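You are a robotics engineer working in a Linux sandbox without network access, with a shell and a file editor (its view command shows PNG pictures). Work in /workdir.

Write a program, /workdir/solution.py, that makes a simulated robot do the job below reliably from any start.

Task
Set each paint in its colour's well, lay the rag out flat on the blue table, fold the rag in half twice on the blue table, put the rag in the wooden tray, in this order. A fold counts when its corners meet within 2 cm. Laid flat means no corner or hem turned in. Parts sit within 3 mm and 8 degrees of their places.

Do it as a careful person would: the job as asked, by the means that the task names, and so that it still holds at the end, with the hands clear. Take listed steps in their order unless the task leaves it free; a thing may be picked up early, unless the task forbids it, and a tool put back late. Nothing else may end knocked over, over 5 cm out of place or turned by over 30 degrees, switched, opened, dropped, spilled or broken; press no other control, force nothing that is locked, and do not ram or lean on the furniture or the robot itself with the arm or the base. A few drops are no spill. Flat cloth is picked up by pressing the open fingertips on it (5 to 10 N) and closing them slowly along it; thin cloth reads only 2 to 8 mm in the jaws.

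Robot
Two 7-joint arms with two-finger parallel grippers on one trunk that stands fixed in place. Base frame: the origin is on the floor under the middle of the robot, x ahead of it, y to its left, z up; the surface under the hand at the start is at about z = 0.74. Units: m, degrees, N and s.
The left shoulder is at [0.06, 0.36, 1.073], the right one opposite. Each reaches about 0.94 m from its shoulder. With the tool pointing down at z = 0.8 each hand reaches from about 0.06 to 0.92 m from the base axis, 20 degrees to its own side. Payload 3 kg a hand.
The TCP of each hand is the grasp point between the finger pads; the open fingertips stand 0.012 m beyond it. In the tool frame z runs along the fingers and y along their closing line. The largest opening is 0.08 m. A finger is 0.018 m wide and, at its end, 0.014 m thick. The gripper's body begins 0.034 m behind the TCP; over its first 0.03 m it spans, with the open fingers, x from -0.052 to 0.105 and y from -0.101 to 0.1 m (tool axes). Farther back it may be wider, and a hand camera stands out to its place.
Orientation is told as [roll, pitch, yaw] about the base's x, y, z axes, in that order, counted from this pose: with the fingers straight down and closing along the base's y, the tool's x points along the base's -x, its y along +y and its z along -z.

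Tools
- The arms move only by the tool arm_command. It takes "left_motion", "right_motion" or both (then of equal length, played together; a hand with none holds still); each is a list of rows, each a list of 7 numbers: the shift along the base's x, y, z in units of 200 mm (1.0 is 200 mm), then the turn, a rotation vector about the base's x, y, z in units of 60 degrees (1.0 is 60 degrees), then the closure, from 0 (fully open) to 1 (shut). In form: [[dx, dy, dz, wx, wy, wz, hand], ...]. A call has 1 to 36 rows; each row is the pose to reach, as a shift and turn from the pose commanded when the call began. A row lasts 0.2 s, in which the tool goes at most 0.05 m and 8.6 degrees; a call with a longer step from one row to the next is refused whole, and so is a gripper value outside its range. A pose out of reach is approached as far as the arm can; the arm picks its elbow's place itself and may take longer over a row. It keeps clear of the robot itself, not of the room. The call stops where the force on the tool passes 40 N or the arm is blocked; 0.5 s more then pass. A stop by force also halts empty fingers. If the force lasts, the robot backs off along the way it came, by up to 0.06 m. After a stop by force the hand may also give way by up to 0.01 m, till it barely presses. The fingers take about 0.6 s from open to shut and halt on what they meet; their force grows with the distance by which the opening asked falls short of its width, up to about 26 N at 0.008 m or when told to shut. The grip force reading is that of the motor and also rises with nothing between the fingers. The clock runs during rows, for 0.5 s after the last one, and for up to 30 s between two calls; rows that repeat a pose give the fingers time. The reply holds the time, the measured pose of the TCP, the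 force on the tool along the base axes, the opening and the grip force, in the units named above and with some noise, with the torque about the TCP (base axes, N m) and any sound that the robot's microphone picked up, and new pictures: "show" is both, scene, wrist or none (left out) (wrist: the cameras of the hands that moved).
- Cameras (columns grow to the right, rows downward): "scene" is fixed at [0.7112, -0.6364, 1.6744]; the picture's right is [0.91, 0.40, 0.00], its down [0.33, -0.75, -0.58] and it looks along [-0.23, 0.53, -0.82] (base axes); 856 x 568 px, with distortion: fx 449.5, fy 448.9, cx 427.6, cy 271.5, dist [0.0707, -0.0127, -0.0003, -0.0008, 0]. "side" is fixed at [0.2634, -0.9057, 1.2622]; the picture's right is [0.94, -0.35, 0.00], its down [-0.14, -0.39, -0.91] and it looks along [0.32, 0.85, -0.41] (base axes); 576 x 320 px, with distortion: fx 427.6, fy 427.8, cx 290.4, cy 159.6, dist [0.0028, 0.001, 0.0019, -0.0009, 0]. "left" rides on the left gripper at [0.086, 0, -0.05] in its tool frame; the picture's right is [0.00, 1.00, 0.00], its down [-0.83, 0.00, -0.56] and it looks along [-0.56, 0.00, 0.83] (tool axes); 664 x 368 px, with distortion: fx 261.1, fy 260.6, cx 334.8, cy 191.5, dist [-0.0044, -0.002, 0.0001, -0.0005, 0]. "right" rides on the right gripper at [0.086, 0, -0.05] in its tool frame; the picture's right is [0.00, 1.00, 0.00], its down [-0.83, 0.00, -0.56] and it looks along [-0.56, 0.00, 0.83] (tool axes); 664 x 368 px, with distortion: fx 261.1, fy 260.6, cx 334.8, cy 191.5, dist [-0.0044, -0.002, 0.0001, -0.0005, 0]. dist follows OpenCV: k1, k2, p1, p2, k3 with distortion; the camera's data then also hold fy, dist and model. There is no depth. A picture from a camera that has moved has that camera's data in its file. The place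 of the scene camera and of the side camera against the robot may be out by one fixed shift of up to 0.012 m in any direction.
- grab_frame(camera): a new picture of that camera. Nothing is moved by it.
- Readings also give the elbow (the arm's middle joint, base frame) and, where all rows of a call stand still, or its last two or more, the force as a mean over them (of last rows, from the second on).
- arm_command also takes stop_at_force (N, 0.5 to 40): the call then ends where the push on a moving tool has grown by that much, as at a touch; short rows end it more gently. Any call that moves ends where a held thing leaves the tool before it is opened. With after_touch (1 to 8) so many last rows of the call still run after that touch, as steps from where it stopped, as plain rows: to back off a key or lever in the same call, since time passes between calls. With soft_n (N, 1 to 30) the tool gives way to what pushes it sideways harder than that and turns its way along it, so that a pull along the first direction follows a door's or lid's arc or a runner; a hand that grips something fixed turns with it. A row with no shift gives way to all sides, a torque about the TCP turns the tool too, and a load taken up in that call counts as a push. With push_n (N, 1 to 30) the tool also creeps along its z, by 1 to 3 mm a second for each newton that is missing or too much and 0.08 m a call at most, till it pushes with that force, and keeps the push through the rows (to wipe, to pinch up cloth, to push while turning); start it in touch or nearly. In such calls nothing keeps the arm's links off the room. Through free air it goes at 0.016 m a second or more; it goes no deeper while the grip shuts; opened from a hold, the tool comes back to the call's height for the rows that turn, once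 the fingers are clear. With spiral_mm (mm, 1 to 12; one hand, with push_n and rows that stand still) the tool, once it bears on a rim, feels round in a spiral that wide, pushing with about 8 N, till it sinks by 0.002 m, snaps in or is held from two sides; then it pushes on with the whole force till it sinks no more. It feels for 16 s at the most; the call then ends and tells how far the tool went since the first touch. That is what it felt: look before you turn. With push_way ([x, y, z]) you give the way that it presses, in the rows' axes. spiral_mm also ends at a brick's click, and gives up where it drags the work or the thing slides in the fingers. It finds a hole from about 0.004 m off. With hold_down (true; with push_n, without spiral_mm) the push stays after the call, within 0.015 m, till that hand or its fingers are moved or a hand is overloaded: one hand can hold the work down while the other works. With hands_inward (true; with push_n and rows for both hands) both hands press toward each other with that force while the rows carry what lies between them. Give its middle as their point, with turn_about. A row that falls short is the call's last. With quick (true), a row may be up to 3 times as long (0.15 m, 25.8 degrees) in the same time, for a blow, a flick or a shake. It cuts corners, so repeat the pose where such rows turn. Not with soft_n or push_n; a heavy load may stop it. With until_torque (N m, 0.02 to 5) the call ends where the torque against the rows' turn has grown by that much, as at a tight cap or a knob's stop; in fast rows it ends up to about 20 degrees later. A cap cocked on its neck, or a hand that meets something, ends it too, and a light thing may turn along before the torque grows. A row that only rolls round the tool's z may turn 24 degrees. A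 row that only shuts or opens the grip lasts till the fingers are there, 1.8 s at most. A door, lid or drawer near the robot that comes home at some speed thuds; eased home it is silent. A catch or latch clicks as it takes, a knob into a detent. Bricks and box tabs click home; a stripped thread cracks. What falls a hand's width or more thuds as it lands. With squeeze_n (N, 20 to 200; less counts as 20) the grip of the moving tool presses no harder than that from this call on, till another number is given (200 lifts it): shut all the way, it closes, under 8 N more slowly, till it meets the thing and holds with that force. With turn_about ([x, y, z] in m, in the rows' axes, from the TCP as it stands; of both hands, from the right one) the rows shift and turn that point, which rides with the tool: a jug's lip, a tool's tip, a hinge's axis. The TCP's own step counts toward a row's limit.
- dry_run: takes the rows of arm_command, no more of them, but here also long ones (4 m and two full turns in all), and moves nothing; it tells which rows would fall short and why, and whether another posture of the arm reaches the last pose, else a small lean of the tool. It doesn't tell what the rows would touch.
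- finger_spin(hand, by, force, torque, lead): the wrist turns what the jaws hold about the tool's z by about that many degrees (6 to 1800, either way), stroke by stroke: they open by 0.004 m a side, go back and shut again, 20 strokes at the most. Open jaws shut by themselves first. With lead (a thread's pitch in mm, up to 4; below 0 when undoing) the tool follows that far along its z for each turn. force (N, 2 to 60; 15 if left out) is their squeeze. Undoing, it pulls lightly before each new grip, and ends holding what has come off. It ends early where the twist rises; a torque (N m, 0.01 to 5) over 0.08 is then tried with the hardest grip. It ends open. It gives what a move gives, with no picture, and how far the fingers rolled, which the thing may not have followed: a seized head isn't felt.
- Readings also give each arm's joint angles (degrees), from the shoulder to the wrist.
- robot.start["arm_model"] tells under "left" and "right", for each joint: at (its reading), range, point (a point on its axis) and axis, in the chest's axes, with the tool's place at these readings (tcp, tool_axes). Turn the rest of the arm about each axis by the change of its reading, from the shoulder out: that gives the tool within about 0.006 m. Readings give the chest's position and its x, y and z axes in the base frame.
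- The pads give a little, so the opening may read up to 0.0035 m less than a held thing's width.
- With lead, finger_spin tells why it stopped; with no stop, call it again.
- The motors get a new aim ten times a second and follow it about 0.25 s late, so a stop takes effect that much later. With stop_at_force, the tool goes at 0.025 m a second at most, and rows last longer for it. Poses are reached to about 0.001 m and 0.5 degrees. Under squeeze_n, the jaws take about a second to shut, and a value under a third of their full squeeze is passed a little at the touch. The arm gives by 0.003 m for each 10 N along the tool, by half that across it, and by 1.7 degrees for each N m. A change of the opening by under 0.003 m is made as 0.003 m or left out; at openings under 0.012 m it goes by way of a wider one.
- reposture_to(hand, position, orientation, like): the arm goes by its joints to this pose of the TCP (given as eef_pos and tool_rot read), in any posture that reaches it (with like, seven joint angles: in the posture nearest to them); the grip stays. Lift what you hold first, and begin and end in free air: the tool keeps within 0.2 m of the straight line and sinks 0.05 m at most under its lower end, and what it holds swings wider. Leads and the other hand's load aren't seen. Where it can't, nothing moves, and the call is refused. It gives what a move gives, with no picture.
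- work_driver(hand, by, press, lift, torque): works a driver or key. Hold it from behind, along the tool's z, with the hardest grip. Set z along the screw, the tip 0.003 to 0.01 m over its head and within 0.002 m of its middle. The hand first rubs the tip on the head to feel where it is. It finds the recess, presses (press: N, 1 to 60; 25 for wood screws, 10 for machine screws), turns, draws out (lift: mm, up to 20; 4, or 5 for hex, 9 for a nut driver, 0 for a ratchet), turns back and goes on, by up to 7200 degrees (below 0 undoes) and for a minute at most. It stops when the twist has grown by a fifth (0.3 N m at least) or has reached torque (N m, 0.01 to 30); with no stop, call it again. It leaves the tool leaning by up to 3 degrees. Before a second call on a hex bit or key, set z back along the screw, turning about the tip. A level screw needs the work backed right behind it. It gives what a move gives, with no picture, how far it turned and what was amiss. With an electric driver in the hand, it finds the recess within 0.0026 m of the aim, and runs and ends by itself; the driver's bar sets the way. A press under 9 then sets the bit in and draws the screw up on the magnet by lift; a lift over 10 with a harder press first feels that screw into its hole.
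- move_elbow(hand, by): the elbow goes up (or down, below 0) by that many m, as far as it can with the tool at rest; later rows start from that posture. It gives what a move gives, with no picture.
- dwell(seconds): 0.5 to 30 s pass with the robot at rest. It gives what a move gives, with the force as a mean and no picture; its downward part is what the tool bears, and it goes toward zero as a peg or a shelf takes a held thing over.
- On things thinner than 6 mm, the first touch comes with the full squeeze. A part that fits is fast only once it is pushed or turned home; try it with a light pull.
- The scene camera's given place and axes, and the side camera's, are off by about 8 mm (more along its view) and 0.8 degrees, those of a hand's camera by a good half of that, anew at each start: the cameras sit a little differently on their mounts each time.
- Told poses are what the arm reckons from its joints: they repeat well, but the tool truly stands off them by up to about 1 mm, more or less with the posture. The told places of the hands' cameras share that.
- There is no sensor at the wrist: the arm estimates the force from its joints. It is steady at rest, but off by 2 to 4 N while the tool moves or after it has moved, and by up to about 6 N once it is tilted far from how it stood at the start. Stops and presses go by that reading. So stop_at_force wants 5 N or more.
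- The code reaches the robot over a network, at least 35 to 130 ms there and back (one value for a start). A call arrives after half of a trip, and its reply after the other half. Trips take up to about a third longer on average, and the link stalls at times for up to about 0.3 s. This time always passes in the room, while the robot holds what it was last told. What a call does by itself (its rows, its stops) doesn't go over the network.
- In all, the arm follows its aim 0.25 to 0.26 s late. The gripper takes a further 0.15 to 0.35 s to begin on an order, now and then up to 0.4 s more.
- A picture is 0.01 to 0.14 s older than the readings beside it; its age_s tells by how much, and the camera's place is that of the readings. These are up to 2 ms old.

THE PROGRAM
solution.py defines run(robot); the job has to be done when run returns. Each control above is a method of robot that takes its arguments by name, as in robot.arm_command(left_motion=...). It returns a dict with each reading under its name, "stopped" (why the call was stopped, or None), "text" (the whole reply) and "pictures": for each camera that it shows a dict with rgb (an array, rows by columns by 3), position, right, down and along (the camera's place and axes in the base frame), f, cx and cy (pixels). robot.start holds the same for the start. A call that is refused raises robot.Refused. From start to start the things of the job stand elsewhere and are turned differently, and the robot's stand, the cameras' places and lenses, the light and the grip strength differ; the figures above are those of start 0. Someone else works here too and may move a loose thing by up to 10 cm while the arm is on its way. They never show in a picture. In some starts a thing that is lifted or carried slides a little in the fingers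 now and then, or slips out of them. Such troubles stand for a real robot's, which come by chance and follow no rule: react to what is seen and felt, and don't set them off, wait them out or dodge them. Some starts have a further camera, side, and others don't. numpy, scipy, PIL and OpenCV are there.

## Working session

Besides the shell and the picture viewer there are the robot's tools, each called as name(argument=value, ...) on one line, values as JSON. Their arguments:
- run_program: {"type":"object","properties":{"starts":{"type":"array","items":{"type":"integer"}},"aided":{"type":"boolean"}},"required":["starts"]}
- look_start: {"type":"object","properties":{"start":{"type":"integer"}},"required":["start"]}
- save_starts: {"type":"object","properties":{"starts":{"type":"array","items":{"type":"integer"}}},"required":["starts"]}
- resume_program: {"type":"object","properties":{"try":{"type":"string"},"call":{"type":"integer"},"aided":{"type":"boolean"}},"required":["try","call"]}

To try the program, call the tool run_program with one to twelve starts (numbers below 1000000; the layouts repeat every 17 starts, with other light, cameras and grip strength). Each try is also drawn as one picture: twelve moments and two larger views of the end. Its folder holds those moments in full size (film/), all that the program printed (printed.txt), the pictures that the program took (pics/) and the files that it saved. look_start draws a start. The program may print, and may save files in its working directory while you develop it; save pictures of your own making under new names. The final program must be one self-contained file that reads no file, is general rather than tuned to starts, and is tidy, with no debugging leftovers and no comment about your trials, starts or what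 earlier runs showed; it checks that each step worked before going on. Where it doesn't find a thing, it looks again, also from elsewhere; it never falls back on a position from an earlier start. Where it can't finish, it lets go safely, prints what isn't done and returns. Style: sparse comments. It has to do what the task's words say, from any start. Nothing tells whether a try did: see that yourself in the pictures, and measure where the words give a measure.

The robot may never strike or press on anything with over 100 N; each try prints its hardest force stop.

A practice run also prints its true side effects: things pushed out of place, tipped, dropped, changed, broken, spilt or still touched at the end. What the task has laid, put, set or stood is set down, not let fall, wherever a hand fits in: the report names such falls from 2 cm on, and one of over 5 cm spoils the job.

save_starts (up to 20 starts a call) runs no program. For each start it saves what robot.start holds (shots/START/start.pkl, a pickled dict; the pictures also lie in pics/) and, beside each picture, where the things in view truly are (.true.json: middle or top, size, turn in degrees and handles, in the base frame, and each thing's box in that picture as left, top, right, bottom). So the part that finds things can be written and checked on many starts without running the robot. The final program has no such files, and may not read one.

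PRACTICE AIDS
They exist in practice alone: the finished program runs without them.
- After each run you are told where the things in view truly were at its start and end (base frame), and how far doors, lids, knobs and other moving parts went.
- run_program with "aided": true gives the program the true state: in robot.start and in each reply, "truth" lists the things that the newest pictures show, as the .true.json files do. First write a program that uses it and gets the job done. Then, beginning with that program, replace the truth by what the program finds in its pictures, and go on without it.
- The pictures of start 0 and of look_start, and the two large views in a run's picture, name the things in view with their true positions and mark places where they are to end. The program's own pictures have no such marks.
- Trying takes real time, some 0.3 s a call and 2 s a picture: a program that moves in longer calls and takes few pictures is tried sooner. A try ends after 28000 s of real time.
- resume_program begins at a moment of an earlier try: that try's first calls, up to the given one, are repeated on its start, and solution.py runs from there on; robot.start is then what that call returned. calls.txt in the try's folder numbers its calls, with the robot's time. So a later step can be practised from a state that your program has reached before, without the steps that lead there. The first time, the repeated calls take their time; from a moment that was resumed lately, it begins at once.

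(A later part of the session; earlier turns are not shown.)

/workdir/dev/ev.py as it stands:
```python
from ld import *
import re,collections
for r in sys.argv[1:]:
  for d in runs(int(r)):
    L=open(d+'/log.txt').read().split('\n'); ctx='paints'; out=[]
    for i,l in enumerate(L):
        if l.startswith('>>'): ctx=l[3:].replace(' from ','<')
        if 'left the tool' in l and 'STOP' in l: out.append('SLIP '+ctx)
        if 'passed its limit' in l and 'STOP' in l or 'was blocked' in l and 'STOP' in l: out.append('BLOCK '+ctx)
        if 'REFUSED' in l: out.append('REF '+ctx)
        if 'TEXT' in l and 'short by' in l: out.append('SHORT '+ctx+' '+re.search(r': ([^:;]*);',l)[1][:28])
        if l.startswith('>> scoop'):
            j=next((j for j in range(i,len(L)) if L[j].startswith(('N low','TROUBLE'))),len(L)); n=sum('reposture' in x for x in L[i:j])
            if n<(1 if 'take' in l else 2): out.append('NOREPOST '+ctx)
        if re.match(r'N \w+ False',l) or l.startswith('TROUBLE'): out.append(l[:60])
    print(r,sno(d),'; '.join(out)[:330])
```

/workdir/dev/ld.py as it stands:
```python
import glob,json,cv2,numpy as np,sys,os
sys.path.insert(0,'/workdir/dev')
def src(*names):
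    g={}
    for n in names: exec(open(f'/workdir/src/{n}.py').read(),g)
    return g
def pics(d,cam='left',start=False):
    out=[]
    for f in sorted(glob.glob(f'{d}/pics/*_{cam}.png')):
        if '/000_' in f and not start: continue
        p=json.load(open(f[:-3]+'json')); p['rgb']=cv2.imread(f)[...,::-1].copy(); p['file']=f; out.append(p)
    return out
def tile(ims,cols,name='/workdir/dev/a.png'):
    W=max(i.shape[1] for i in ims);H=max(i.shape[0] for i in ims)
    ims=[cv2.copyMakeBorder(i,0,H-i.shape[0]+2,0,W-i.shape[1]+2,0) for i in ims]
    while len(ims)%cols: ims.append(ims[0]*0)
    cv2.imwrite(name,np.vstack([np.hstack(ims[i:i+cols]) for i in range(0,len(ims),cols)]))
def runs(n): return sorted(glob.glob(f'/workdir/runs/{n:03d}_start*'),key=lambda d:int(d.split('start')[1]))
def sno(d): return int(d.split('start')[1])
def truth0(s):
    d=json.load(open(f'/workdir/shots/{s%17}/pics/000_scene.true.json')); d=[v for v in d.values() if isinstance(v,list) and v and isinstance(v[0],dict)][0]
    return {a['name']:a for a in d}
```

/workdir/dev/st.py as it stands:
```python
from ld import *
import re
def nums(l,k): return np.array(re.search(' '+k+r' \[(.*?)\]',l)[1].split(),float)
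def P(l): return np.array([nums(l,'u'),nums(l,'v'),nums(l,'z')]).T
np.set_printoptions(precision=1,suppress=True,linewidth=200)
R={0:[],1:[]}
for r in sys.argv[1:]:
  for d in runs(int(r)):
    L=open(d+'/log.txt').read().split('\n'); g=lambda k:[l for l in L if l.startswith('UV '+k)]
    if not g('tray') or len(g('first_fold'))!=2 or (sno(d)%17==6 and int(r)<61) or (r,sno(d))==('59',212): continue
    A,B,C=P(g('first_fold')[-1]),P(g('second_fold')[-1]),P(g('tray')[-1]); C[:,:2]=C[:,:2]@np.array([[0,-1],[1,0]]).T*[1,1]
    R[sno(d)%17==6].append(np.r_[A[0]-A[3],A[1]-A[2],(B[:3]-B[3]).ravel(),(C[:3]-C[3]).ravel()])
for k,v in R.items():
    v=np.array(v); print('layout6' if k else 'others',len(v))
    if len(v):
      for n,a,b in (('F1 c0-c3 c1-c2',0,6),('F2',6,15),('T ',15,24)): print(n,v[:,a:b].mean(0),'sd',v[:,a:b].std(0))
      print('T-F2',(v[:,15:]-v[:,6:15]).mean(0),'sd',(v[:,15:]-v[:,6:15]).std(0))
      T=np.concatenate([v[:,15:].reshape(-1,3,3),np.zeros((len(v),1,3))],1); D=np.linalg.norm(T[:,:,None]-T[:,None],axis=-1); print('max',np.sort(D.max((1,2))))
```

run_program(starts=[40,74,278,295,221,230,231,232,233,234,239,240], aided=true)

```text
start 40: the program ran to its end; ended at 444 s after 248 calls; force stops 0; side effects: none; picture: runs/064_start40/film.png
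truly, at the start (base frame, m): enamel palette middle [0.499, 0.372, 0.745], turned 59.0 degrees; paint pan middle [0.314, 0.455, 0.751], turned -86.0 degrees; paint pan middle [0.32, 0.362, 0.751], turned -81.0 degrees; paint pan middle [0.307, 0.548, 0.751], turned -91.0 degrees; paint pan middle [0.31, 0.501, 0.751], turned -81.0 degrees; paint pan middle [0.317, 0.409, 0.751], turned -91.0 degrees; rag middle [0.467, 0.144, 0.75], its own corners [[0.325, 0.244, 0.741], [0.329, 0.07, 0.744], [0.614, 0.023, 0.741], [0.604, 0.236, 0.741]], 59% lying open; blue table top [0.595, 0.14, 0.74], turned 90.0 degrees; cloth tray top [0.512, -0.154, 0.745], turned -74.0 degrees; wooden tray middle [0.512, -0.154, 0.755], turned -74.0 degrees; grey paint tray middle [0.314, 0.455, 0.745], turned -86.0 degrees
truly, at the end (base frame, m): enamel palette middle [0.499, 0.372, 0.745], turned 59.0 degrees; paint pan middle [0.314, 0.455, 0.751], turned -86.0 degrees; paint pan middle [0.32, 0.362, 0.751], turned -81.0 degrees; paint pan middle [0.307, 0.548, 0.751], turned -91.0 degrees; paint pan middle [0.31, 0.501, 0.751], turned -81.0 degrees; paint pan middle [0.317, 0.409, 0.751], turned -91.0 degrees; rag middle [0.488, -0.114, 0.76], its own corners [[0.471, -0.162, 0.746], [0.456, -0.232, 0.749], [0.455, -0.229, 0.749], [0.439, -0.149, 0.748]], 26% lying open; blue table top [0.595, 0.14, 0.74], turned 90.0 degrees; cloth tray top [0.513, -0.156, 0.745], turned -74.0 degrees; grey paint tray middle [0.314, 0.455, 0.745], turned -86.0 degrees; wooden tray middle [0.513, -0.156, 0.755], turned -74.0 degrees
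Stopped: the rag doesn't lie folded inside the tray
Not done: put the rag in the wooden tray

start 74: the program ran to its end; ended at 426 s after 242 calls; force stops 1, the hardest at 40 N; side effects: none; picture: runs/064_start74/film.png
truly, at the start (base frame, m): enamel palette middle [0.499, 0.372, 0.745], turned 59.0 degrees; paint pan middle [0.314, 0.455, 0.751], turned -86.0 degrees; paint pan middle [0.321, 0.362, 0.751], turned -81.0 degrees; paint pan middle [0.307, 0.547, 0.751], turned -91.0 degrees; paint pan middle [0.31, 0.501, 0.751], turned -81.0 degrees; paint pan middle [0.317, 0.408, 0.751], turned -91.0 degrees; rag middle [0.467, 0.144, 0.75], its own corners [[0.326, 0.244, 0.741], [0.329, 0.07, 0.744], [0.614, 0.023, 0.741], [0.604, 0.235, 0.741]], 59% lying open; blue table top [0.595, 0.14, 0.74], turned 90.0 degrees; cloth tray top [0.512, -0.154, 0.745], turned -74.0 degrees; wooden tray middle [0.512, -0.154, 0.755], turned -74.0 degrees; grey paint tray middle [0.314, 0.455, 0.745], turned -86.0 degrees
truly, at the end (base frame, m): enamel palette middle [0.499, 0.372, 0.745], turned 59.0 degrees; paint pan middle [0.314, 0.455, 0.751], turned -86.0 degrees; paint pan middle [0.321, 0.362, 0.751], turned -81.0 degrees; paint pan middle [0.307, 0.547, 0.751], turned -91.0 degrees; paint pan middle [0.31, 0.501, 0.751], turned -81.0 degrees; paint pan middle [0.317, 0.408, 0.751], turned -91.0 degrees; rag middle [0.51, -0.169, 0.75], its own corners [[0.451, -0.265, 0.75], [0.456, -0.268, 0.752], [0.452, -0.259, 0.756], [0.457, -0.257, 0.746]], 27% lying open; blue table top [0.595, 0.14, 0.74], turned 90.0 degrees; cloth tray top [0.509, -0.158, 0.745], turned -74.0 degrees; grey paint tray middle [0.314, 0.455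, 0.745], turned -86.0 degrees; wooden tray middle [0.509, -0.158, 0.755], turned -74.0 degrees
Done

start 278: the program ran to its end; ended at 428 s after 240 calls; force stops 0; side effects: none; picture: runs/064_start278/film.png
truly, at the start (base frame, m): enamel palette middle [0.499, 0.372, 0.745], turned 59.0 degrees; paint pan middle [0.314, 0.455, 0.751], turned -86.0 degrees; paint pan middle [0.32, 0.362, 0.751], turned -81.0 degrees; paint pan middle [0.307, 0.548, 0.751], turned -91.0 degrees; paint pan middle [0.31, 0.501, 0.751], turned -81.0 degrees; paint pan middle [0.317, 0.409, 0.751], turned -91.0 degrees; rag middle [0.467, 0.144, 0.75], its own corners [[0.325, 0.244, 0.741], [0.329, 0.07, 0.744], [0.614, 0.023, 0.741], [0.604, 0.236, 0.741]], 59% lying open; blue table top [0.595, 0.14, 0.74], turned 90.0 degrees; cloth tray top [0.512, -0.154, 0.745], turned -74.0 degrees; wooden tray middle [0.512, -0.154, 0.755], turned -74.0 degrees
truly, at the end (base frame, m): enamel palette middle [0.499, 0.372, 0.745], turned 59.0 degrees; paint pan middle [0.314, 0.455, 0.751], turned -86.0 degrees; paint pan middle [0.32, 0.362, 0.751], turned -81.0 degrees; paint pan middle [0.307, 0.548, 0.751], turned -91.0 degrees; paint pan middle [0.31, 0.501, 0.751], turned -81.0 degrees; paint pan middle [0.317, 0.409, 0.751], turned -91.0 degrees; rag middle [0.518, -0.175, 0.75], its own corners [[0.465, -0.271, 0.75], [0.471, -0.268, 0.751], [0.459, -0.26, 0.756], [0.461, -0.269, 0.746]], 27% lying open; blue table top [0.595, 0.14, 0.74], turned 90.0 degrees; cloth tray top [0.513, -0.161, 0.745], turned -74.0 degrees; grey paint tray middle [0.314, 0.455, 0.745], turned -86.0 degrees; wooden tray middle [0.513, -0.161, 0.755], turned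 -74.0 degrees
Done

start 295: the program ran to its end; ended at 428 s after 241 calls; force stops 0; side effects: none; picture: runs/064_start295/film.png
truly, at the start (base frame, m): enamel palette middle [0.499, 0.372, 0.745], turned 59.0 degrees; paint pan middle [0.314, 0.455, 0.751], turned -86.0 degrees; paint pan middle [0.321, 0.362, 0.751], turned -81.0 degrees; paint pan middle [0.307, 0.547, 0.751], turned -91.0 degrees; paint pan middle [0.31, 0.501, 0.751], turned -81.0 degrees; paint pan middle [0.317, 0.408, 0.751], turned -91.0 degrees; rag middle [0.467, 0.144, 0.75], its own corners [[0.326, 0.244, 0.741], [0.329, 0.07, 0.744], [0.614, 0.023, 0.741], [0.604, 0.235, 0.741]], 59% lying open; blue table top [0.595, 0.14, 0.74], turned 90.0 degrees; cloth tray top [0.512, -0.154, 0.745], turned -74.0 degrees; wooden tray middle [0.512, -0.154, 0.755], turned -74.0 degrees; grey paint tray middle [0.314, 0.455, 0.745], turned -86.0 degrees
truly, at the end (base frame, m): enamel palette middle [0.499, 0.372, 0.745], turned 59.0 degrees; paint pan middle [0.314, 0.455, 0.751], turned -86.0 degrees; paint pan middle [0.321, 0.362, 0.751], turned -81.0 degrees; paint pan middle [0.307, 0.547, 0.751], turned -91.0 degrees; paint pan middle [0.31, 0.501, 0.751], turned -81.0 degrees; paint pan middle [0.317, 0.408, 0.751], turned -91.0 degrees; rag middle [0.503, -0.157, 0.751], its own corners [[0.453, -0.249, 0.751], [0.46, -0.263, 0.754], [0.458, -0.257, 0.758], [0.454, -0.246, 0.746]], 27% lying open; blue table top [0.595, 0.14, 0.74], turned 90.0 degrees; cloth tray top [0.51, -0.159, 0.745], turned -73.0 degrees; grey paint tray middle [0.314, 0.455, 0.745], turned -86.0 degrees; wooden tray middle [0.51, -0.159, 0.755], turned -73.0 degrees
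Done

start 221: the program ran to its end; ended at 555 s after 302 calls; force stops 0; side effects: none; picture: runs/064_start221/film.png
truly, at the start (base frame, m): enamel palette middle [0.623, 0.586, 0.745], turned 150.0 degrees; paint pan middle [0.438, 0.526, 0.751], turned -86.0 degrees; paint pan middle [0.444, 0.433, 0.751], turned -81.0 degrees; paint pan middle [0.431, 0.619, 0.751], turned -91.0 degrees; paint pan middle [0.434, 0.572, 0.751], turned -81.0 degrees; paint pan middle [0.441, 0.48, 0.751], turned -91.0 degrees; rag middle [0.567, 0.194, 0.751], its own corners [[0.426, 0.294, 0.741], [0.43, 0.12, 0.744], [0.711, 0.072, 0.741], [0.704, 0.285, 0.741]], 58% lying open; blue table top [0.695, 0.19, 0.74], turned 90.0 degrees; cloth tray top [0.554, -0.078, 0.745], turned -62.0 degrees; wooden tray middle [0.554, -0.078, 0.755], turned -62.0 degrees; grey paint tray middle [0.438, 0.526, 0.745], turned -86.0 degrees
truly, at the end (base frame, m): enamel palette middle [0.623, 0.587, 0.745], turned 150.0 degrees; paint pan middle [0.692, 0.535, 0.752], turned -30.0 degrees; paint pan middle [0.656, 0.557, 0.752], turned -30.0 degrees; paint pan middle [0.618, 0.578, 0.752], turned -30.0 degrees; paint pan middle [0.581, 0.6, 0.752], turned -30.0 degrees; paint pan middle [0.544, 0.621, 0.752], turned -30.0 degrees; rag middle [0.552, -0.082, 0.75], its own corners [[0.52, -0.189, 0.754], [0.52, -0.185, 0.755], [0.514, -0.179, 0.76], [0.518, -0.182, 0.746]], 27% lying open; blue table top [0.695, 0.19, 0.74], turned 90.0 degrees; cloth tray top [0.552, -0.076, 0.745], turned -62.0 degrees; grey paint tray middle [0.438, 0.526, 0.745], turned -86.0 degrees; wooden tray middle [0.552, -0.076, 0.755], turned -62.0 degrees
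Done

start 230: the program ran to its end; ended at 593 s after 308 calls; force stops 0; side effects: none; picture: runs/064_start230/film.png
truly, at the start (base frame, m): enamel palette middle [0.653, 0.397, 0.745], turned -96.0 degrees; paint pan middle [0.494, 0.487, 0.751], turned -103.0 degrees; paint pan middle [0.473, 0.396, 0.751], turned -98.0 degrees; paint pan middle [0.516, 0.577, 0.751], turned -108.0 degrees; paint pan middle [0.505, 0.532, 0.751], turned -98.0 degrees; paint pan middle [0.484, 0.441, 0.751], turned -108.0 degrees; rag middle [0.617, 0.144, 0.75], its own corners [[0.476, 0.244, 0.741], [0.479, 0.07, 0.744], [0.764, 0.023, 0.741], [0.754, 0.235, 0.741]], 59% lying open; blue table top [0.745, 0.14, 0.74], turned 90.0 degrees; cloth tray top [0.62, -0.118, 0.745], turned -122.0 degrees; wooden tray middle [0.62, -0.118, 0.755], turned -122.0 degrees; grey paint tray middle [0.494, 0.487, 0.745], turned -103.0 degrees
truly, at the end (base frame, m): enamel palette middle [0.652, 0.397, 0.745], turned -95.0 degrees; paint pan middle [0.67, 0.482, 0.752], turned -95.0 degrees; paint pan middle [0.666, 0.439, 0.752], turned -95.0 degrees; paint pan middle [0.661, 0.396, 0.752], turned -95.0 degrees; paint pan middle [0.658, 0.353, 0.752], turned -94.0 degrees; paint pan middle [0.654, 0.311, 0.752], turned -95.0 degrees; rag middle [0.603, -0.11, 0.75], its own corners [[0.5, -0.14, 0.747], [0.5, -0.148, 0.752], [0.503, -0.143, 0.758], [0.501, -0.137, 0.746]], 27% lying open; blue table top [0.745, 0.14, 0.74], turned 90.0 degrees; cloth tray top [0.614, -0.113, 0.745], turned -122.0 degrees; grey paint tray middle [0.494, 0.486, 0.745], turned -103.0 degrees; wooden tray middle [0.614, -0.113, 0.755], turned -122.0 degrees
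Done

start 231: the program ran to its end; ended at 540 s after 308 calls; force stops 0; side effects: none; picture: runs/064_start231/film.png
truly, at the start (base frame, m): enamel palette middle [0.577, 0.557, 0.745], turned 84.0 degrees; paint pan middle [0.419, 0.531, 0.751], turned -83.0 degrees; paint pan middle [0.43, 0.439, 0.751], turned -78.0 degrees; paint pan middle [0.408, 0.624, 0.751], turned -88.0 degrees; paint pan middle [0.414, 0.578, 0.751], turned -78.0 degrees; paint pan middle [0.425, 0.485, 0.751], turned -88.0 degrees; rag middle [0.567, 0.244, 0.75], its own corners [[0.425, 0.344, 0.741], [0.429, 0.17, 0.744], [0.714, 0.123, 0.741], [0.704, 0.336, 0.741]], 59% lying open; blue table top [0.695, 0.24, 0.74], turned 90.0 degrees; cloth tray top [0.636, -0.047, 0.745], turned -86.0 degrees; wooden tray middle [0.636, -0.047, 0.755], turned -86.0 degrees; grey paint tray middle [0.419, 0.531, 0.745], turned -83.0 degrees
truly, at the end (base frame, m): enamel palette middle [0.577, 0.558, 0.745], turned 84.0 degrees; paint pan middle [0.559, 0.474, 0.752], turned -96.0 degrees; paint pan middle [0.563, 0.516, 0.752], turned -96.0 degrees; paint pan middle [0.567, 0.559, 0.752], turned -96.0 degrees; paint pan middle [0.572, 0.602, 0.752], turned -95.0 degrees; paint pan middle [0.576, 0.644, 0.752], turned -96.0 degrees; rag middle [0.632, -0.048, 0.753], its own corners [[0.571, -0.133, 0.748], [0.574, -0.134, 0.749], [0.57, -0.133, 0.755], [0.571, -0.132, 0.746]], 26% lying open; blue table top [0.695, 0.24, 0.74], turned 90.0 degrees; cloth tray top [0.639, -0.043, 0.745], turned -86.0 degrees; grey paint tray middle [0.419, 0.531, 0.745], turned -83.0 degrees
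Done

start 232: the program ran to its end; ended at 555 s after 305 calls; force stops 0; side effects: none; picture: runs/064_start232/film.png
truly, at the start (base frame, m): enamel palette middle [0.632, 0.472, 0.745], turned -14.0 degrees; paint pan middle [0.429, 0.47, 0.751], turned -98.0 degrees; paint pan middle [0.417, 0.378, 0.751], turned -93.0 degrees; paint pan middle [0.442, 0.562, 0.751], turned -103.0 degrees; paint pan middle [0.436, 0.516, 0.751], turned -93.0 degrees; paint pan middle [0.423, 0.424, 0.751], turned -103.0 degrees; rag middle [0.567, 0.144, 0.75], its own corners [[0.426, 0.244, 0.741], [0.429, 0.07, 0.744], [0.714, 0.023, 0.741], [0.704, 0.235, 0.741]], 59% lying open; blue table top [0.695, 0.14, 0.74], turned 90.0 degrees; cloth tray top [0.485, -0.171, 0.745], turned -91.0 degrees; grey paint tray middle [0.429, 0.47, 0.745], turned -98.0 degrees; wooden tray middle [0.485, -0.171, 0.755], turned -91.0 degrees
truly, at the end (base frame, m): enamel palette middle [0.632, 0.472, 0.745], turned -13.0 degrees; paint pan middle [0.55, 0.502, 0.752], turned -13.0 degrees; paint pan middle [0.593, 0.492, 0.752], turned -14.0 degrees; paint pan middle [0.634, 0.482, 0.752], turned -13.0 degrees; paint pan middle [0.676, 0.472, 0.752], turned -13.0 degrees; paint pan middle [0.718, 0.462, 0.752], turned -13.0 degrees; rag middle [0.484, -0.174, 0.751], its own corners [[0.406, -0.249, 0.749], [0.413, -0.253, 0.75], [0.408, -0.248, 0.758], [0.403, -0.246, 0.746]], 27% lying open; blue table top [0.695, 0.14, 0.74], turned 90.0 degrees; cloth tray top [0.491, -0.169, 0.745], turned -91.0 degrees; grey paint tray middle [0.429, 0.47, 0.745], turned -98.0 degrees; wooden tray middle [0.491, -0.169, 0.755], turned -91.0 degrees
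Done

start 233: the program ran to its end; ended at 590 s after 313 calls; force stops 0; side effects: none; picture: runs/064_start233/film.png
truly, at the start (base frame, m): enamel palette middle [0.667, 0.545, 0.745], turned -101.0 degrees; paint pan middle [0.533, 0.552, 0.751], turned -87.0 degrees; paint pan middle [0.538, 0.459, 0.751], turned -82.0 degrees; paint pan middle [0.528, 0.645, 0.751], turned -92.0 degrees; paint pan middle [0.53, 0.598, 0.751], turned -82.0 degrees; paint pan middle [0.535, 0.505, 0.751], turned -92.0 degrees; rag middle [0.667, 0.244, 0.75], its own corners [[0.525, 0.344, 0.741], [0.529, 0.17, 0.744], [0.814, 0.123, 0.741], [0.804, 0.336, 0.741]], 59% lying open; blue table top [0.795, 0.24, 0.74], turned 90.0 degrees; cloth tray top [0.75, -0.062, 0.745], turned -97.0 degrees; grey paint tray middle [0.533, 0.552, 0.745], turned -87.0 degrees; wooden tray middle [0.75, -0.062, 0.755], turned -97.0 degrees
truly, at the end (base frame, m): enamel palette middle [0.666, 0.546, 0.745], turned -101.0 degrees; paint pan middle [0.693, 0.629, 0.752], turned -102.0 degrees; paint pan middle [0.685, 0.586, 0.752], turned -101.0 degrees; paint pan middle [0.676, 0.543, 0.752], turned -101.0 degrees; paint pan middle [0.668, 0.502, 0.752], turned -101.0 degrees; paint pan middle [0.66, 0.46, 0.752], turned -101.0 degrees; rag middle [0.739, -0.069, 0.75], its own corners [[0.651, -0.138, 0.752], [0.65, -0.133, 0.754], [0.651, -0.122, 0.76], [0.652, -0.129, 0.746]], 27% lying open; blue table top [0.795, 0.24, 0.74], turned 90.0 degrees; cloth tray top [0.742, -0.059, 0.745], turned -97.0 degrees; grey paint tray middle [0.533, 0.552, 0.745], turned -87.0 degrees
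Done

start 234: the program ran to its end; ended at 285 s after 185 calls; force stops 0; side effects: none; picture: runs/064_start234/film.png
truly, at the start (base frame, m): enamel palette middle [0.62, 0.31, 0.745], turned 88.0 degrees; paint pan middle [0.469, 0.421, 0.751], turned -76.0 degrees; paint pan middle [0.491, 0.33, 0.751], turned -71.0 degrees; paint pan middle [0.447, 0.511, 0.751], turned -81.0 degrees; paint pan middle [0.458, 0.466, 0.751], turned -71.0 degrees; paint pan middle [0.48, 0.375, 0.751], turned -81.0 degrees; rag middle [0.567, 0.094, 0.75], its own corners [[0.425, 0.194, 0.741], [0.429, 0.02, 0.744], [0.714, -0.027, 0.741], [0.704, 0.185, 0.741]], 59% lying open; blue table top [0.695, 0.09, 0.74], turned 90.0 degrees; cloth tray top [0.642, -0.185, 0.745], turned -96.0 degrees; wooden tray middle [0.642, -0.185, 0.755], turned -96.0 degrees; grey paint tray middle [0.469, 0.421, 0.745], turned -76.0 degrees
truly, at the end (base frame, m): enamel palette middle [0.62, 0.313, 0.745], turned 90.0 degrees; paint pan middle [0.609, 0.228, 0.755], turned -91.0 degrees; paint pan middle [0.609, 0.27, 0.752], turned -90.0 degrees; paint pan middle [0.61, 0.313, 0.752], turned -91.0 degrees; paint pan middle [0.611, 0.356, 0.752], turned -90.0 degrees; paint pan middle [0.611, 0.399, 0.752], turned -90.0 degrees; rag middle [0.567, 0.094, 0.75], its own corners [[0.426, 0.194, 0.741], [0.429, 0.02, 0.744], [0.714, -0.027, 0.741], [0.704, 0.185, 0.741]], 59% lying open; blue table top [0.695, 0.09, 0.74], turned 90.0 degrees; cloth tray top [0.642, -0.185, 0.745], turned -96.0 degrees; grey paint tray middle [0.469, 0.421, 0.745], turned -76.0 degrees; wooden tray middle [0.642, -0.185, 0.755], turned -96.0 degrees
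Stopped: not in their wells: yellow
Not done: set the paints in their wells, lay the rag flat, fold the rag twice, put the rag in the wooden tray

start 239: the program ran to its end; ended at 562 s after 316 calls; force stops 0; side effects: none; picture: runs/064_start239/film.png
truly, at the start (base frame, m): enamel palette middle [0.578, 0.441, 0.745], turned -78.0 degrees; paint pan middle [0.404, 0.49, 0.751], turned -69.0 degrees; paint pan middle [0.437, 0.404, 0.751], turned -64.0 degrees; paint pan middle [0.371, 0.577, 0.751], turned -74.0 degrees; paint pan middle [0.387, 0.534, 0.751], turned -64.0 degrees; paint pan middle [0.421, 0.447, 0.751], turned -74.0 degrees; rag middle [0.517, 0.194, 0.751], its own corners [[0.376, 0.294, 0.741], [0.38, 0.12, 0.744], [0.659, 0.072, 0.741], [0.654, 0.285, 0.741]], 57% lying open; blue table top [0.645, 0.19, 0.74], turned 90.0 degrees; cloth tray top [0.501, -0.035, 0.745], turned -96.0 degrees; wooden tray middle [0.501, -0.035, 0.755], turned -96.0 degrees; grey paint tray middle [0.404, 0.49, 0.745], turned -69.0 degrees
truly, at the end (base frame, m): enamel palette middle [0.578, 0.441, 0.745], turned -78.0 degrees; paint pan middle [0.57, 0.527, 0.752], turned -78.0 degrees; paint pan middle [0.579, 0.484, 0.752], turned -78.0 degrees; paint pan middle [0.588, 0.443, 0.752], turned -78.0 degrees; paint pan middle [0.597, 0.401, 0.752], turned -78.0 degrees; paint pan middle [0.606, 0.359, 0.752], turned -78.0 degrees; rag middle [0.496, -0.047, 0.75], its own corners [[0.411, -0.117, 0.752], [0.418, -0.118, 0.752], [0.417, -0.113, 0.759], [0.412, -0.115, 0.746]], 27% lying open; blue table top [0.645, 0.19, 0.74], turned 90.0 degrees; cloth tray top [0.502, -0.038, 0.745], turned -96.0 degrees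; grey paint tray middle [0.404, 0.49, 0.745], turned -69.0 degrees
Done

start 240: the program ran to its end; ended at 635 s after 320 calls; force stops 0; side effects: none; picture: runs/064_start240/film.png
truly, at the start (base frame, m): enamel palette middle [0.778, 0.439, 0.745], turned 165.0 degrees; paint pan middle [0.573, 0.366, 0.751], turned -85.0 degrees; paint pan middle [0.582, 0.273, 0.751], turned -80.0 degrees; paint pan middle [0.564, 0.458, 0.751], turned -90.0 degrees; paint pan middle [0.569, 0.412, 0.751], turned -80.0 degrees; paint pan middle [0.577, 0.32, 0.751], turned -90.0 degrees; rag middle [0.717, 0.095, 0.752], its own corners [[0.575, 0.195, 0.741], [0.58, 0.019, 0.744], [0.859, -0.027, 0.741], [0.854, 0.186, 0.741]], 57% lying open; blue table top [0.845, 0.09, 0.74], turned 90.0 degrees; cloth tray top [0.777, -0.135, 0.745], turned -116.0 degrees; grey paint tray middle [0.573, 0.366, 0.745], turned -85.0 degrees; wooden tray middle [0.777, -0.135, 0.755], turned -116.0 degrees
truly, at the end (base frame, m): enamel palette middle [0.779, 0.441, 0.745], turned 165.0 degrees; paint pan middle [0.859, 0.409, 0.752], turned -15.0 degrees; paint pan middle [0.817, 0.42, 0.752], turned -15.0 degrees; paint pan middle [0.776, 0.431, 0.752], turned -14.0 degrees; paint pan middle [0.734, 0.441, 0.752], turned -15.0 degrees; paint pan middle [0.693, 0.453, 0.752], turned -15.0 degrees; rag middle [0.768, -0.138, 0.75], its own corners [[0.66, -0.171, 0.748], [0.664, -0.174, 0.75], [0.67, -0.166, 0.756], [0.667, -0.171, 0.746]], 27% lying open; blue table top [0.845, 0.09, 0.74], turned 90.0 degrees; cloth tray top [0.775, -0.132, 0.745], turned -116.0 degrees; grey paint tray middle [0.573, 0.366, 0.745], turned -85.0 degrees
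Done
```

```bash
cd /workdir/dev; python ev.py 64; python st.py 64; python f3.py 2 64 | sort -k4,4n; grep -h 'N low' ../runs/064_start{40,74,278,295,239}/log.txt | paste -sd' '; grep -h 'N time' ../runs/064*/log.txt | paste -sd' '
```

```text
64 40 N in_tray False [174 208]; TROUBLE the rag doesn't lie folded inside the tray
64 74 BLOCK look<lay_flat
64 221 
64 230 
64 231 
64 232 
64 233 
64 234 SLIP paints; TROUBLE not in their wells: yellow
64 239 
64 240 
64 278 
64 295 
others 7
F1 c0-c3 c1-c2 [-0.7  1.1  7.9  0.3 -0.7  2.3] sd [2.5 1.6 3.6 2.1 2.1 1.2]
F2 [ 2.   1.   5.4  7.6  3.3  7.3  2.4  2.4 12.3] sd [1.4 2.2 2.8 3.2 1.5 2.2 4.1 1.4 1.7]
T  [ 4.  -0.6  3.9  4.7  2.9  5.9 -1.3  1.4 12. ] sd [2.7 2.4 2.4 2.4 3.7 1.9 3.8 3.  1.8]
T-F2 [ 2.  -1.6 -1.6 -2.9 -0.4 -1.4 -3.7 -1.  -0.3] sd [1.5 1.6 1.3 1.4 3.3 1.2 1.4 3.3 1.7]
max [ 9.1 13.  13.3 13.6 14.1 14.7 18.5]
layout6 4
F1 c0-c3 c1-c2 [ 1.8 -1.5  9.5 -2.  -0.2  2.2] sd [6.  2.7 3.  3.7 1.1 1.6]
F2 [ 0.5 -1.2  5.5 14.2  4.2  6.   5.8  0.2 10.2] sd [ 2.3  5.4  1.1  9.6  5.5  2.3 10.4  2.9  1.3]
T  [ 7.8  5.5  2.8 28.2  0.2  5.  20.8 -2.5  8.2] sd [ 7.7 13.   2.8 32.7  6.7  2.5 35.5  3.6  4.3]
T-F2 [ 7.2  6.8 -2.8 14.  -4.  -1.  15.  -2.8 -2. ] sd [ 8.2 15.7  3.3 25.5  4.7  1.2 27.8  4.3  3.7]
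max [11.2 15.1 19.7 84.3]
64  40 low 17 oh 15 true  17, 17 gap 2.6 3.6 tip  10, 20 held x -10, -7 z  20, 13 | far seen-true   2 | land-tip  45, 37 d  26, 18 dy   5,  3
64  74 low 17 oh 18 true  20, 18 gap 2.6 2.6 tip  10, 20 held x  -8, -7 z  16, 12 | far seen-true   1 | land-tip  34, 26 d  12,  4 dy  -1, -4
64 278 low 18 oh 16 true  17, 17 gap 2.5 1.9 tip   9, 20 held x  -7, -3 z  12,  4 | far seen-true  -3 | land-tip  27, 17 d   0,-10 dy  13,  3
64 295 low 18 oh 15 true  18, 16 gap 2.8 3.5 tip  10, 20 held x -10, -7 z  19, 12 | far seen-true  -1 | land-tip  40, 32 d  19, 11 dy   0, -1
64 239 low 30 oh 18 true  19, 18 gap 2.7 2.8 tip   9, 17 held x -14,-13 z  15, 14 | far seen-true  -3 | land-tip  34, 30 d   4,  0 dy   3,  1
64 221 low 42 oh 18 true  20, 18 gap 2.8 2.8 tip   7, 16 held x -15,-11 z  16, 11 | far seen-true   1 | land-tip  34, 27 d   7,  0 dy   5,  3
64 230 low 42 oh 18 true  20, 20 gap 2.7 2.7 tip   8, 17 held x -15,-13 z  15, 12 | far seen-true   4 | land-tip  37, 33 d  13,  9 dy   2,  4
64 231 low 42 oh 16 true  17, 18 gap 2.6 2.9 tip   7, 17 held x -12,-11 z  12, 11 | far seen-true   0 | land-tip  32, 29 d   6,  3 dy   2,  0
64 232 low 42 oh 15 true  18, 17 gap 2.5 3.0 tip   8, 16 held x -15,-13 z  15, 12 | far seen-true  -1 | land-tip  37, 33 d  11,  7 dy   6,  2
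64 233 low 42 oh 19 true  20, 15 gap 2.7 2.7 tip   8, 16 held x -16,-11 z  16, 10 | far seen-true  -1 | land-tip  34, 26 d   4, -4 dy   3,  3
64 240 low 42 oh 17 true  19, 18 gap 2.8 2.8 tip   9, 16 held x -15,-13 z  15, 11 | far seen-true   1 | land-tip  33, 27 d   8,  2 dy   2,  4
N low 18 [20 23] N low 17 [22 15] N low 42 [27] N low 18 [21 23] N low 17 [24 18] N low 42 [27] N low 19 [21 22] N low 18 [23 16] N low 42 [27] N low 18 [21 20] N low 18 [25 15] N low 42 [27] N low 30 [22 23] N low 30 [24 18] N low 30 [27]
N time 554.8 299 1111 N time 592.8 305 1163 N time 539.6 305 1054 N time 554.7 302 1108 N time 590.2 310 1181 N time 285.4 185 488 N time 562.4 304 1155 N time 634.6 317 1212 N time 427.8 220 935 N time 428.4 220 975 N time 444.3 226 971 N time 426.1 220 955
```

```bash
cd /workdir && grep -v '^#.* pic' runs/064_start234/log.txt | grep -n -E 'left the tool|^check|^touch|^seat|^pan |^over|TROUBLE' | cut -c1-220; grep -B12 -A10 'STOP.*left the tool' runs/064_start234/log.txt | sed 's/q=.*//' | cut -c1-170; echo; grep -B16 -A10 'STOP.*passed its limit' runs/064_start74/log.txt | cut -c1-170
```

```text
20:pan red (array([0.491 , 0.3306]), -161.46906944077614, np.float64(0.04078371179007812), np.float64(0.024769988386785374), np.float64(1.0013739022078019)) (array([0.4911, 0.3307]), -161.29115682481566, np.float64(0.040
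31:over [0.0006 0.0007]
35:touch 0.0006999999999999229 [-0.0002 -0.0005]
36:seat 0.0006999999999999229 [-0.0002 -0.0005]
37:seat 0.0006999999999999229 [-0.0002 -0.0005]
48:pan yellow (array([0.4694, 0.4206]), -166.12029264458383, np.float64(0.040620607693854095), np.float64(0.02472726569189628), np.float64(1.0007700247276383)) (array([0.4692, 0.4208]), -166.69128659779676, np.float64(0.
59:    STOP stopped in row 8 (left hand): the held thing left the tool; the commanded pose is now the measured one
70:pan green (array([0.4805, 0.3756]), -171.3327745772344, np.float64(0.04037235222291934), np.float64(0.02438941951004864), np.float64(1.0010376849463958)) (array([0.4802, 0.3756]), -171.69167599962933, np.float64(0.040
81:over [0.0004 0.0003]
85:touch 0.0007000000000000339 [-0.0003  0.0003]
86:seat 0.0007000000000000339 [-0.0003  0.0003]
87:seat 0.0007000000000000339 [-0.0003  0.0003]
98:pan blue (array([0.4584, 0.466 ]), -161.46774026047893, np.float64(0.040161928360704466), np.float64(0.02424577342266752), np.float64(1.0006911218491001)) (array([0.4585, 0.4656]), -161.6136493502886, np.float64(0.040
109:over [0.0007 0.0002 0.0002]
113:touch 0.0034999999999999476 [ 0. -0.]
116:seat 0.0032999999999999696 [ 0.0005 -0.    ]
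120:seat 0.0030999999999999917 [0.0004 0.0001]
131:pan purple (array([0.4476, 0.5113]), -171.34632547306623, np.float64(0.04020981994861124), np.float64(0.024377309408123743), np.float64(1.0012678725882613)) (array([0.4477, 0.5112]), -171.46947915639572, np.float64(0
142:over [0.0004 0.0002]
146:touch 0.0041999999999999815 [ 0.0003 -0.0001]
149:seat 0.0007000000000000339 [0.0002 0.0002]
150:seat 0.0007000000000000339 [0.0002 0.0002]
161:check red [-0.3  0.1] 0.0 0.3
162:check green [-0.1  0.2] 0.1 0.3
163:check blue [-0.2  0.5] 0.2 0.9
164:check purple [0.  0.7] -0.1 -0.5
167:check yellow [-47.5  21.2] 1.1 -57.4
174:pan yellow (array([0.5607, 0.2463]), 120.80014579564325, np.float64(0.04066056224403774), np.float64(0.02504739762251384), np.float64(1.001412678335883)) (array([0.5601, 0.2454]), 110.02855804505994, np.float64(0.041
185:over [0.0007 0.0004]
189:touch 0.0042999999999999705 [-0.0001  0.    ]
192:seat 0.0038000000000000256 [ 0.0006 -0.0002]
196:seat 0.00039999999999995595 [0.0017 0.0043]
207:check red [-0.3 -0.1] 0.2 0.1
208:check green [ 0.6 -0.3] 0.8 0.3
209:check blue [ 0.4 -0.2] 0.4 0.7
210:check purple [0.2 0.2] 0.1 -0.1
223:pan yellow (array([0.6092, 0.2298]), 179.8048916104374, np.float64(0.041631307507025546), np.float64(0.025534202146657612), np.float64(1.0007316671939719)) (array([0.6091, 0.2253]), 179.5052465597243, np.float64(0.04
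234:over [0.0008 0.0005]
238:touch -0.000200000000000089 [0.0005 0.001 ]
239:seat -0.000200000000000089 [0.0005 0.001 ]
240:seat -0.000200000000000089 [0.0005 0.001 ]
251:check red [-0.3 -0. ] 0.3 -0.1
252:check green [ 0.5 -0.2] 0.7 -0.0
253:check blue [ 0.2 -0.1] 0.5 0.3
254:check purple [0.1 0.2] 0.3 -0.2
267:pan yellow (array([0.6096, 0.2289]), 179.52482038903972, np.float64(0.04164285164561346), np.float64(0.025547192168518133), np.float64(1.0012991081994924)) (array([0.6096, 0.2245]), 178.89887323366239, np.float64(0.0
278:over [0.0012 0.0009]
282:touch 0.000500000000000056 [-0.0003 -0.0006]
283:seat 0.000500000000000056 [-0.0003 -0.0006]
284:seat 0.000500000000000056 [-0.0003 -0.0006]
295:check red [-0.3  0.1] -0.1 0.1
296:check green [0.5 0.1] 0.2 0.6
297:check blue [0.3 0. ] 0.2 0.9
298:check purple [0.2 0.3] 0.0 0.2
305:TROUBLE not in their wells: yellow
#32 pic left
pan yellow (array([0.4694, 0.4206]), -166.12029264458383, np.float64(0.040620607693854095), np.float64(0.02472726569189628), np.float64(1.0007700247276383)) (array([0.469
#33 t=49.0 (2s) 1 stop_at_force=8
    l [0.4699, 0.4202, 0.7637] [-0.1, 0.1, -76.3] F=[-0.1, -0.8, -0.7] gap=0.0624 gf=0.0 
#34 t=50.4 (2s) 1 
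    l [0.4698, 0.4202, 0.7636] [0.0, -0.4, -76.2] F=[-0.4, -0.4, -0.8] gap=0.0473 gf=0.1 
#35 t=52.2 (3s) 3 squeeze_n=26
    l [0.4698, 0.4201, 0.7636] [0.0, -0.4, -76.2] F=[-0.3, -0.1, -1.0] gap=0.0433 gf=24.5 
#36 t=53.1 (2s) 2 
    l [0.4698, 0.4203, 0.7864] [0.0, -0.4, -76.2] F=[-0.7, -0.4, -0.8] gap=0.0433 gf=24.2 
#37 t=55.2 (4s) 9 
    l [0.6046, 0.2283, 0.7876] [-0.4, 0.1, -91.1] F=[-0.5, 0.8, -0.1] gap=0.0302 gf=0.1 
    STOP stopped in row 8 (left hand): the held thing left the tool; the commanded pose is now the measured one
#38 t=56.6 (1s) 2 
    l [0.6044, 0.2285, 0.7876] [-0.3, 0.1, -91.1] F=[-0.1, 0.8, -0.3] gap=0.0563 gf=0.0 
#39 t=57.4 (2s) 1 
    l [0.6043, 0.2285, 0.8] [-0.3, 0.1, -91.1] F=[-0.3, -0.1, 0.1] gap=0.0563 gf=0.0 
#40 t=61.0 (4s) 15 
    l [0.7117, 0.3071, 0.8305] [-0.3, 34.2, -1.9] F=[-0.8, -0.3, 1.2] gap=0.0781 gf=0.0 
#41 pic left
#42 t=64.4 (3s) 13 
    l [0.4883, 0.3157, 0.8205] [0.0, 33.8, -81.7] F=[-1.4, -0.1, 0.9] gap=0.0622 gf=0.1 
#43 pic left

    TEXT left hand out of reach, approached as far as the arm can: row 1
#71 t=139.4 (1s) move_elbow hand=right by=0.2
    r [0.3734, -0.1647, 0.8591] [-0.1, 0.0, 89.8] F=[-0.9, -1.7, 0.9] gap=0.0 gf=18.7 q=[25, -3, 7, 162, 1, 21, -59]
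    TEXT right hand out of reach, approached as far as the arm can: row 1
#72 t=141.5 (2s) 4 
    l [0.6603, 0.1411, 0.775] [-0.2, 0.0, -89.8] F=[-2.3, 0.3, 0.5] gap=0.0 gf=18.8 q=[4, 43, 16, 105, -19, 35, -58]
    r [0.3734, -0.1335, 0.7757] [0.0, 0.2, 90.2] F=[0.5, -0.5, 0.7] gap=0.0 gf=19.1 q=[29, 16, 4, 156, -10, 8, -47]
#73 t=143.2 (3s) 1 stop_at_force=6
    l [0.6612, 0.1416, 0.7544] [-0.2, 0.0, -90.3] F=[-0.1, -0.1, 0.5] gap=0.0 gf=18.6 q=[5, 46, 15, 104, -20, 34, -58]
    STOP stopped in row 1 (left hand): the force on the tool changed by as much as was asked; the commanded pose now lies on the row's line, as far along as the tool got
#74 t=145.0 (5s) 1 stop_at_force=6
    r [0.3737, -0.1341, 0.7545] [-0.1, 0.1, 90.3] F=[-1.1, -0.5, 1.1] gap=0.0 gf=19.0 q=[31, 21, 2, 155, -11, 4, -46]
    STOP stopped in row 1 (right hand): the force on the tool changed by as much as was asked; the commanded pose now lies on the row's line, as far along as the tool got
#75 t=145.6 (2s) 2 push_n=4
    l [0.6609, 0.1416, 0.7546] [-0.2, 0.0, -90.3] F=[-0.1, -1.6, -0.9] gap=0.0 gf=18.0 q=[5, 45, 15, 104, -20, 34, -58]
    r [0.3745, -0.1339, 0.7538] [-0.2, 0.0, 90.2] F=[-3.2, -2.5, 8.6] gap=0.0 gf=19.4 q=[31, 21, 2, 155, -11, 4, -46]
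    STOP stopped in row 1 (right hand): the force on the tool passed its limit at 40 N (the readings are from after the stop); the commanded pose is now the measured one
#76 t=147.3 (6s) 6 push_n=4
    l [0.6674, 0.1466, 0.754] [0.0, -0.1, -90.3] F=[-0.5, -2.1, 4.6] gap=0.0 gf=18.9 q=[4, 46, 15, 102, -20, 34, -59]
    r [0.3685, -0.1401, 0.7542] [-0.2, 0.0, 90.3] F=[1.5, -2.5, 2.1] gap=0.0 gf=18.8 q=[31, 21, 2, 156, -12, 3, -46]
#77 t=148.8 (3s) 4 
    l [0.6675, 0.1476, 0.8118] [-0.2, 0.0, -90.3] F=[2.6, 0.2, 0.3] gap=0.0 gf=18.7 q=[3, 39, 18, 105, -18, 39, -60]
    r [0.3678, -0.1406, 0.8125] [-0.1, 0.0, 90.2] F=[0.5, -1.2, -0.2] gap=0.0 gf=18.3 q=[25, 8, 9, 159, -6, 13, -50]
>> look from lay_flat
#78 t=151.4 (2s) 10 
    r [0.45, -0.4195, 1.0005] [-0.2, 0.0, 60.1] F=[-1.3, -0.9, 1.8] gap=0.0 gf=19.1 q=[1, -22, -9, 152, -5, 49, -65]
#79 t=154.7 (3s) 14 
```

```bash
cd /workdir && awk '/^pan yellow/{n++} n>=2' runs/064_start234/log.txt | sed 's/q=.*//' | cut -c1-330 | head -36; awk '/^pan yellow/{n++} n>=3' runs/064_start234/log.txt | sed 's/q=.*//' | cut -c1-170 | head -24; ls runs/064_start234/pics | tail -30 | paste -sd' '; grep -h -E '^touch' runs/06[1-4]*/log.txt runs/059*/log.txt | awk '{printf "%.4f\n",$2}' | sort | uniq -c | awk '{printf "%s:%s ",$2,$1}'; grep -c 'spiral' runs/06[1-4]*/log.txt runs/059*/log.txt | grep -v ':0'
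```

```text
pan yellow (array([0.5607, 0.2463]), 120.80014579564325, np.float64(0.04066056224403774), np.float64(0.02504739762251384), np.float64(1.001412678335883)) (array([0.5601, 0.2454]), 110.02855804505994, np.float64(0.04154032018833713), np.float64(0.019511638370936144), np.float64(1.00080231815216)) 210.80014579564323 268.0859788759
#102 t=161.6 (2s) 1 stop_at_force=8
    l [0.5606, 0.2458, 0.7641] [-0.1, 0.0, -148.8] F=[0.0, -0.9, 0.7] gap=0.0613 gf=0.1 
#103 t=162.7 (1s) 1 
    l [0.5606, 0.2458, 0.7641] [-0.1, 0.0, -148.8] F=[0.2, -1.0, 0.4] gap=0.047 gf=0.1 
#104 t=164.3 (2s) 3 squeeze_n=26
    l [0.5606, 0.2458, 0.7641] [-0.1, 0.0, -148.8] F=[0.2, -1.1, 0.6] gap=0.0439 gf=23.9 
#105 t=165.3 (1s) 2 
    l [0.5606, 0.2461, 0.7869] [-0.1, 0.0, -148.8] F=[-1.2, -1.2, -1.0] gap=0.0439 gf=24.6 
#106 t=167.5 (3s) 8 
    l [0.6082, 0.225, 0.7873] [0.0, -0.1, -92.4] F=[-1.2, -0.1, -0.4] gap=0.0439 gf=24.2 
#107 pic left
over [0.0007 0.0004]
#108 t=169.3 (3s) 1 stop_at_force=6
    l [0.6079, 0.2254, 0.7684] [0.0, -0.1, -91.9] F=[-0.5, -0.9, 0.1] gap=0.0439 gf=23.9 
    STOP stopped in row 1 (left hand): the force on the tool changed by as much as was asked; the commanded pose now lies on the row's line, as far along as the tool got
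touch 0.0042999999999999705 [-0.0001  0.    ]
#109 t=170.9 (2s) 5 push_n=9 push_way=[0, 0, -1]
    l [0.6086, 0.2252, 0.7679] [-0.1, -0.1, -92.0] F=[-4.0, -0.1, 9.3] gap=0.0437 gf=23.3 
seat 0.0038000000000000256 [ 0.0006 -0.0002]
#110 t=187.7 (38s) 5 push_n=9 push_way=[0, 0, -1] spiral_mm=2
    l [0.6097, 0.2297, 0.7645] [-0.2, 0.4, -88.9] F=[-3.7, 1.9, 7.0] gap=0.0435 gf=22.7 
    TEXT the left tool went since the first touch: [0.001, 0.0047, -0.0034]
seat 0.00039999999999995595 [0.0017 0.0043]
#111 t=189.5 (3s) 2 
    l [0.6096, 0.2297, 0.7646] [-0.2, 0.3, -88.9] F=[-1.3, -0.7, 0.1] gap=0.0565 gf=0.0 
#112 t=190.2 (1s) 1 
    l [0.6088, 0.2289, 0.7964] [-0.2, 0.3, -87.9] F=[0.2, -0.5, -1.3] gap=0.0565 gf=0.0 
#113 t=193.8 (4s) 15 
    l [0.7115, 0.3085, 0.8309] [0.3, 34.0, -1.7] F=[-0.4, -1.3, 0.0] gap=0.0783 gf=0.0 
#114 pic left
#115 t=195.4 (1s) 4 
    l [0.687, 0.3881, 0.8397] [-0.2, 33.9, -0.7] F=[1.2, -1.3, 1.0] gap=0.0783 gf=0.0 
#116 pic left
#117 t=197.3 (3s) 5 
    l [0.6858, 0.2367, 0.8416] [0.1, 33.9, -0.3] F=[0.0, -0.6, -0.1] gap=0.0783 gf=0.2 
pan yellow (array([0.6092, 0.2298]), 179.8048916104374, np.float64(0.041631307507025546), np.float64(0.025534202146657612), np.float64(1.0007316671939719)) (array([0.6091
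#131 t=216.2 (3s) 1 stop_at_force=8
    l [0.6089, 0.2292, 0.7635] [0.0, 0.0, -90.1] F=[-0.5, -0.4, 0.2] gap=0.0634 gf=0.1 
#132 t=217.7 (2s) 1 
    l [0.6089, 0.2294, 0.7636] [0.1, 0.0, -90.1] F=[-0.1, -0.4, 0.1] gap=0.0468 gf=0.1 
#133 t=219.2 (3s) 3 squeeze_n=26
    l [0.6091, 0.2293, 0.7637] [0.1, 0.0, -90.1] F=[-0.3, -0.7, 0.0] gap=0.0435 gf=25.0 
#134 t=220.2 (2s) 2 
    l [0.6086, 0.2292, 0.7866] [0.0, 0.0, -90.1] F=[-0.2, -0.9, -0.1] gap=0.0435 gf=24.7 
#135 t=221.2 (2s) 2 
    l [0.6095, 0.2273, 0.7867] [0.1, 0.0, -90.6] F=[-0.4, -1.0, 0.7] gap=0.0435 gf=24.9 
#136 pic left
over [0.0008 0.0005]
#137 t=223.3 (4s) 1 stop_at_force=6
    l [0.6097, 0.2286, 0.7635] [0.1, 0.0, -90.6] F=[-0.8, -1.4, -0.2] gap=0.0435 gf=24.7 
    STOP stopped in row 1 (left hand): the force on the tool changed by as much as was asked; the commanded pose now lies on the row's line, as far along as the tool got
touch -0.000200000000000089 [0.0005 0.001 ]
seat -0.000200000000000089 [0.0005 0.001 ]
seat -0.000200000000000089 [0.0005 0.001 ]
#138 t=224.6 (2s) 2 
    l [0.6097, 0.2286, 0.7635] [0.1, 0.0, -90.6] F=[-1.0, -1.4, -0.3] gap=0.0565 gf=0.0 
#139 t=225.4 (2s) 1 
    l [0.6092, 0.2281, 0.7997] [0.1, -0.1, -90.5] F=[-0.8, -0.7, -0.6] gap=0.0565 gf=0.0 
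#140 t=229.0 (4s) 15 
170_left.json 170_left.png 172_left.json 172_left.png 174_left.json 174_left.png 177_left.json 177_left.png 179_left.json 179_left.png 181_left.json 181_left.png 183_left.json 183_left.png 185_left.json 185_left.png 192_left.json 192_left.png 197_left.json 197_left.png 199_left.json 199_left.png 202_left.json 202_left.png 204_left.json 204_left.png 206_left.json 206_left.png 208_left.json 208_left.png
-0.0002:1 0.0000:1 0.0004:1 0.0005:1 0.0006:2 0.0007:7 0.0008:5 0.0009:13 0.0010:20 0.0011:17 0.0012:15 0.0013:11 0.0014:4 0.0018:1 0.0024:1 0.0032:1 0.0033:1 0.0035:1 0.0037:1 0.0038:1 0.0039:1 0.0040:2 0.0041:2 0.0042:3 0.0043:1 0.0044:3 0.0045:2 0.0046:5 0.0047:6 0.0048:12 0.0049:8 0.0050:8 0.0051:3 0.0052:10 0.0053:3 0.0054:2 0.0055:1 0.0056:4 0.0057:1 0.0058:1 0.0063:2 0.0071:1 0.0078:1 0.0083:1 0.0095:1 runs/061_start213/log.txt:1
runs/061_start214/log.txt:3
runs/061_start215/log.txt:2
runs/061_start216/log.txt:1
runs/061_start219/log.txt:1
runs/061_start220/log.txt:1
runs/063_start222/log.txt:1
runs/063_start223/log.txt:1
runs/063_start224/log.txt:2
runs/063_start226/log.txt:2
runs/063_start229/log.txt:1
runs/064_start221/log.txt:1
runs/064_start230/log.txt:2
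runs/064_start233/log.txt:1
runs/064_start234/log.txt:2
runs/064_start239/log.txt:1
runs/064_start240/log.txt:3
runs/059_start208/log.txt:2
runs/059_start209/log.txt:2
runs/059_start211/log.txt:1
```

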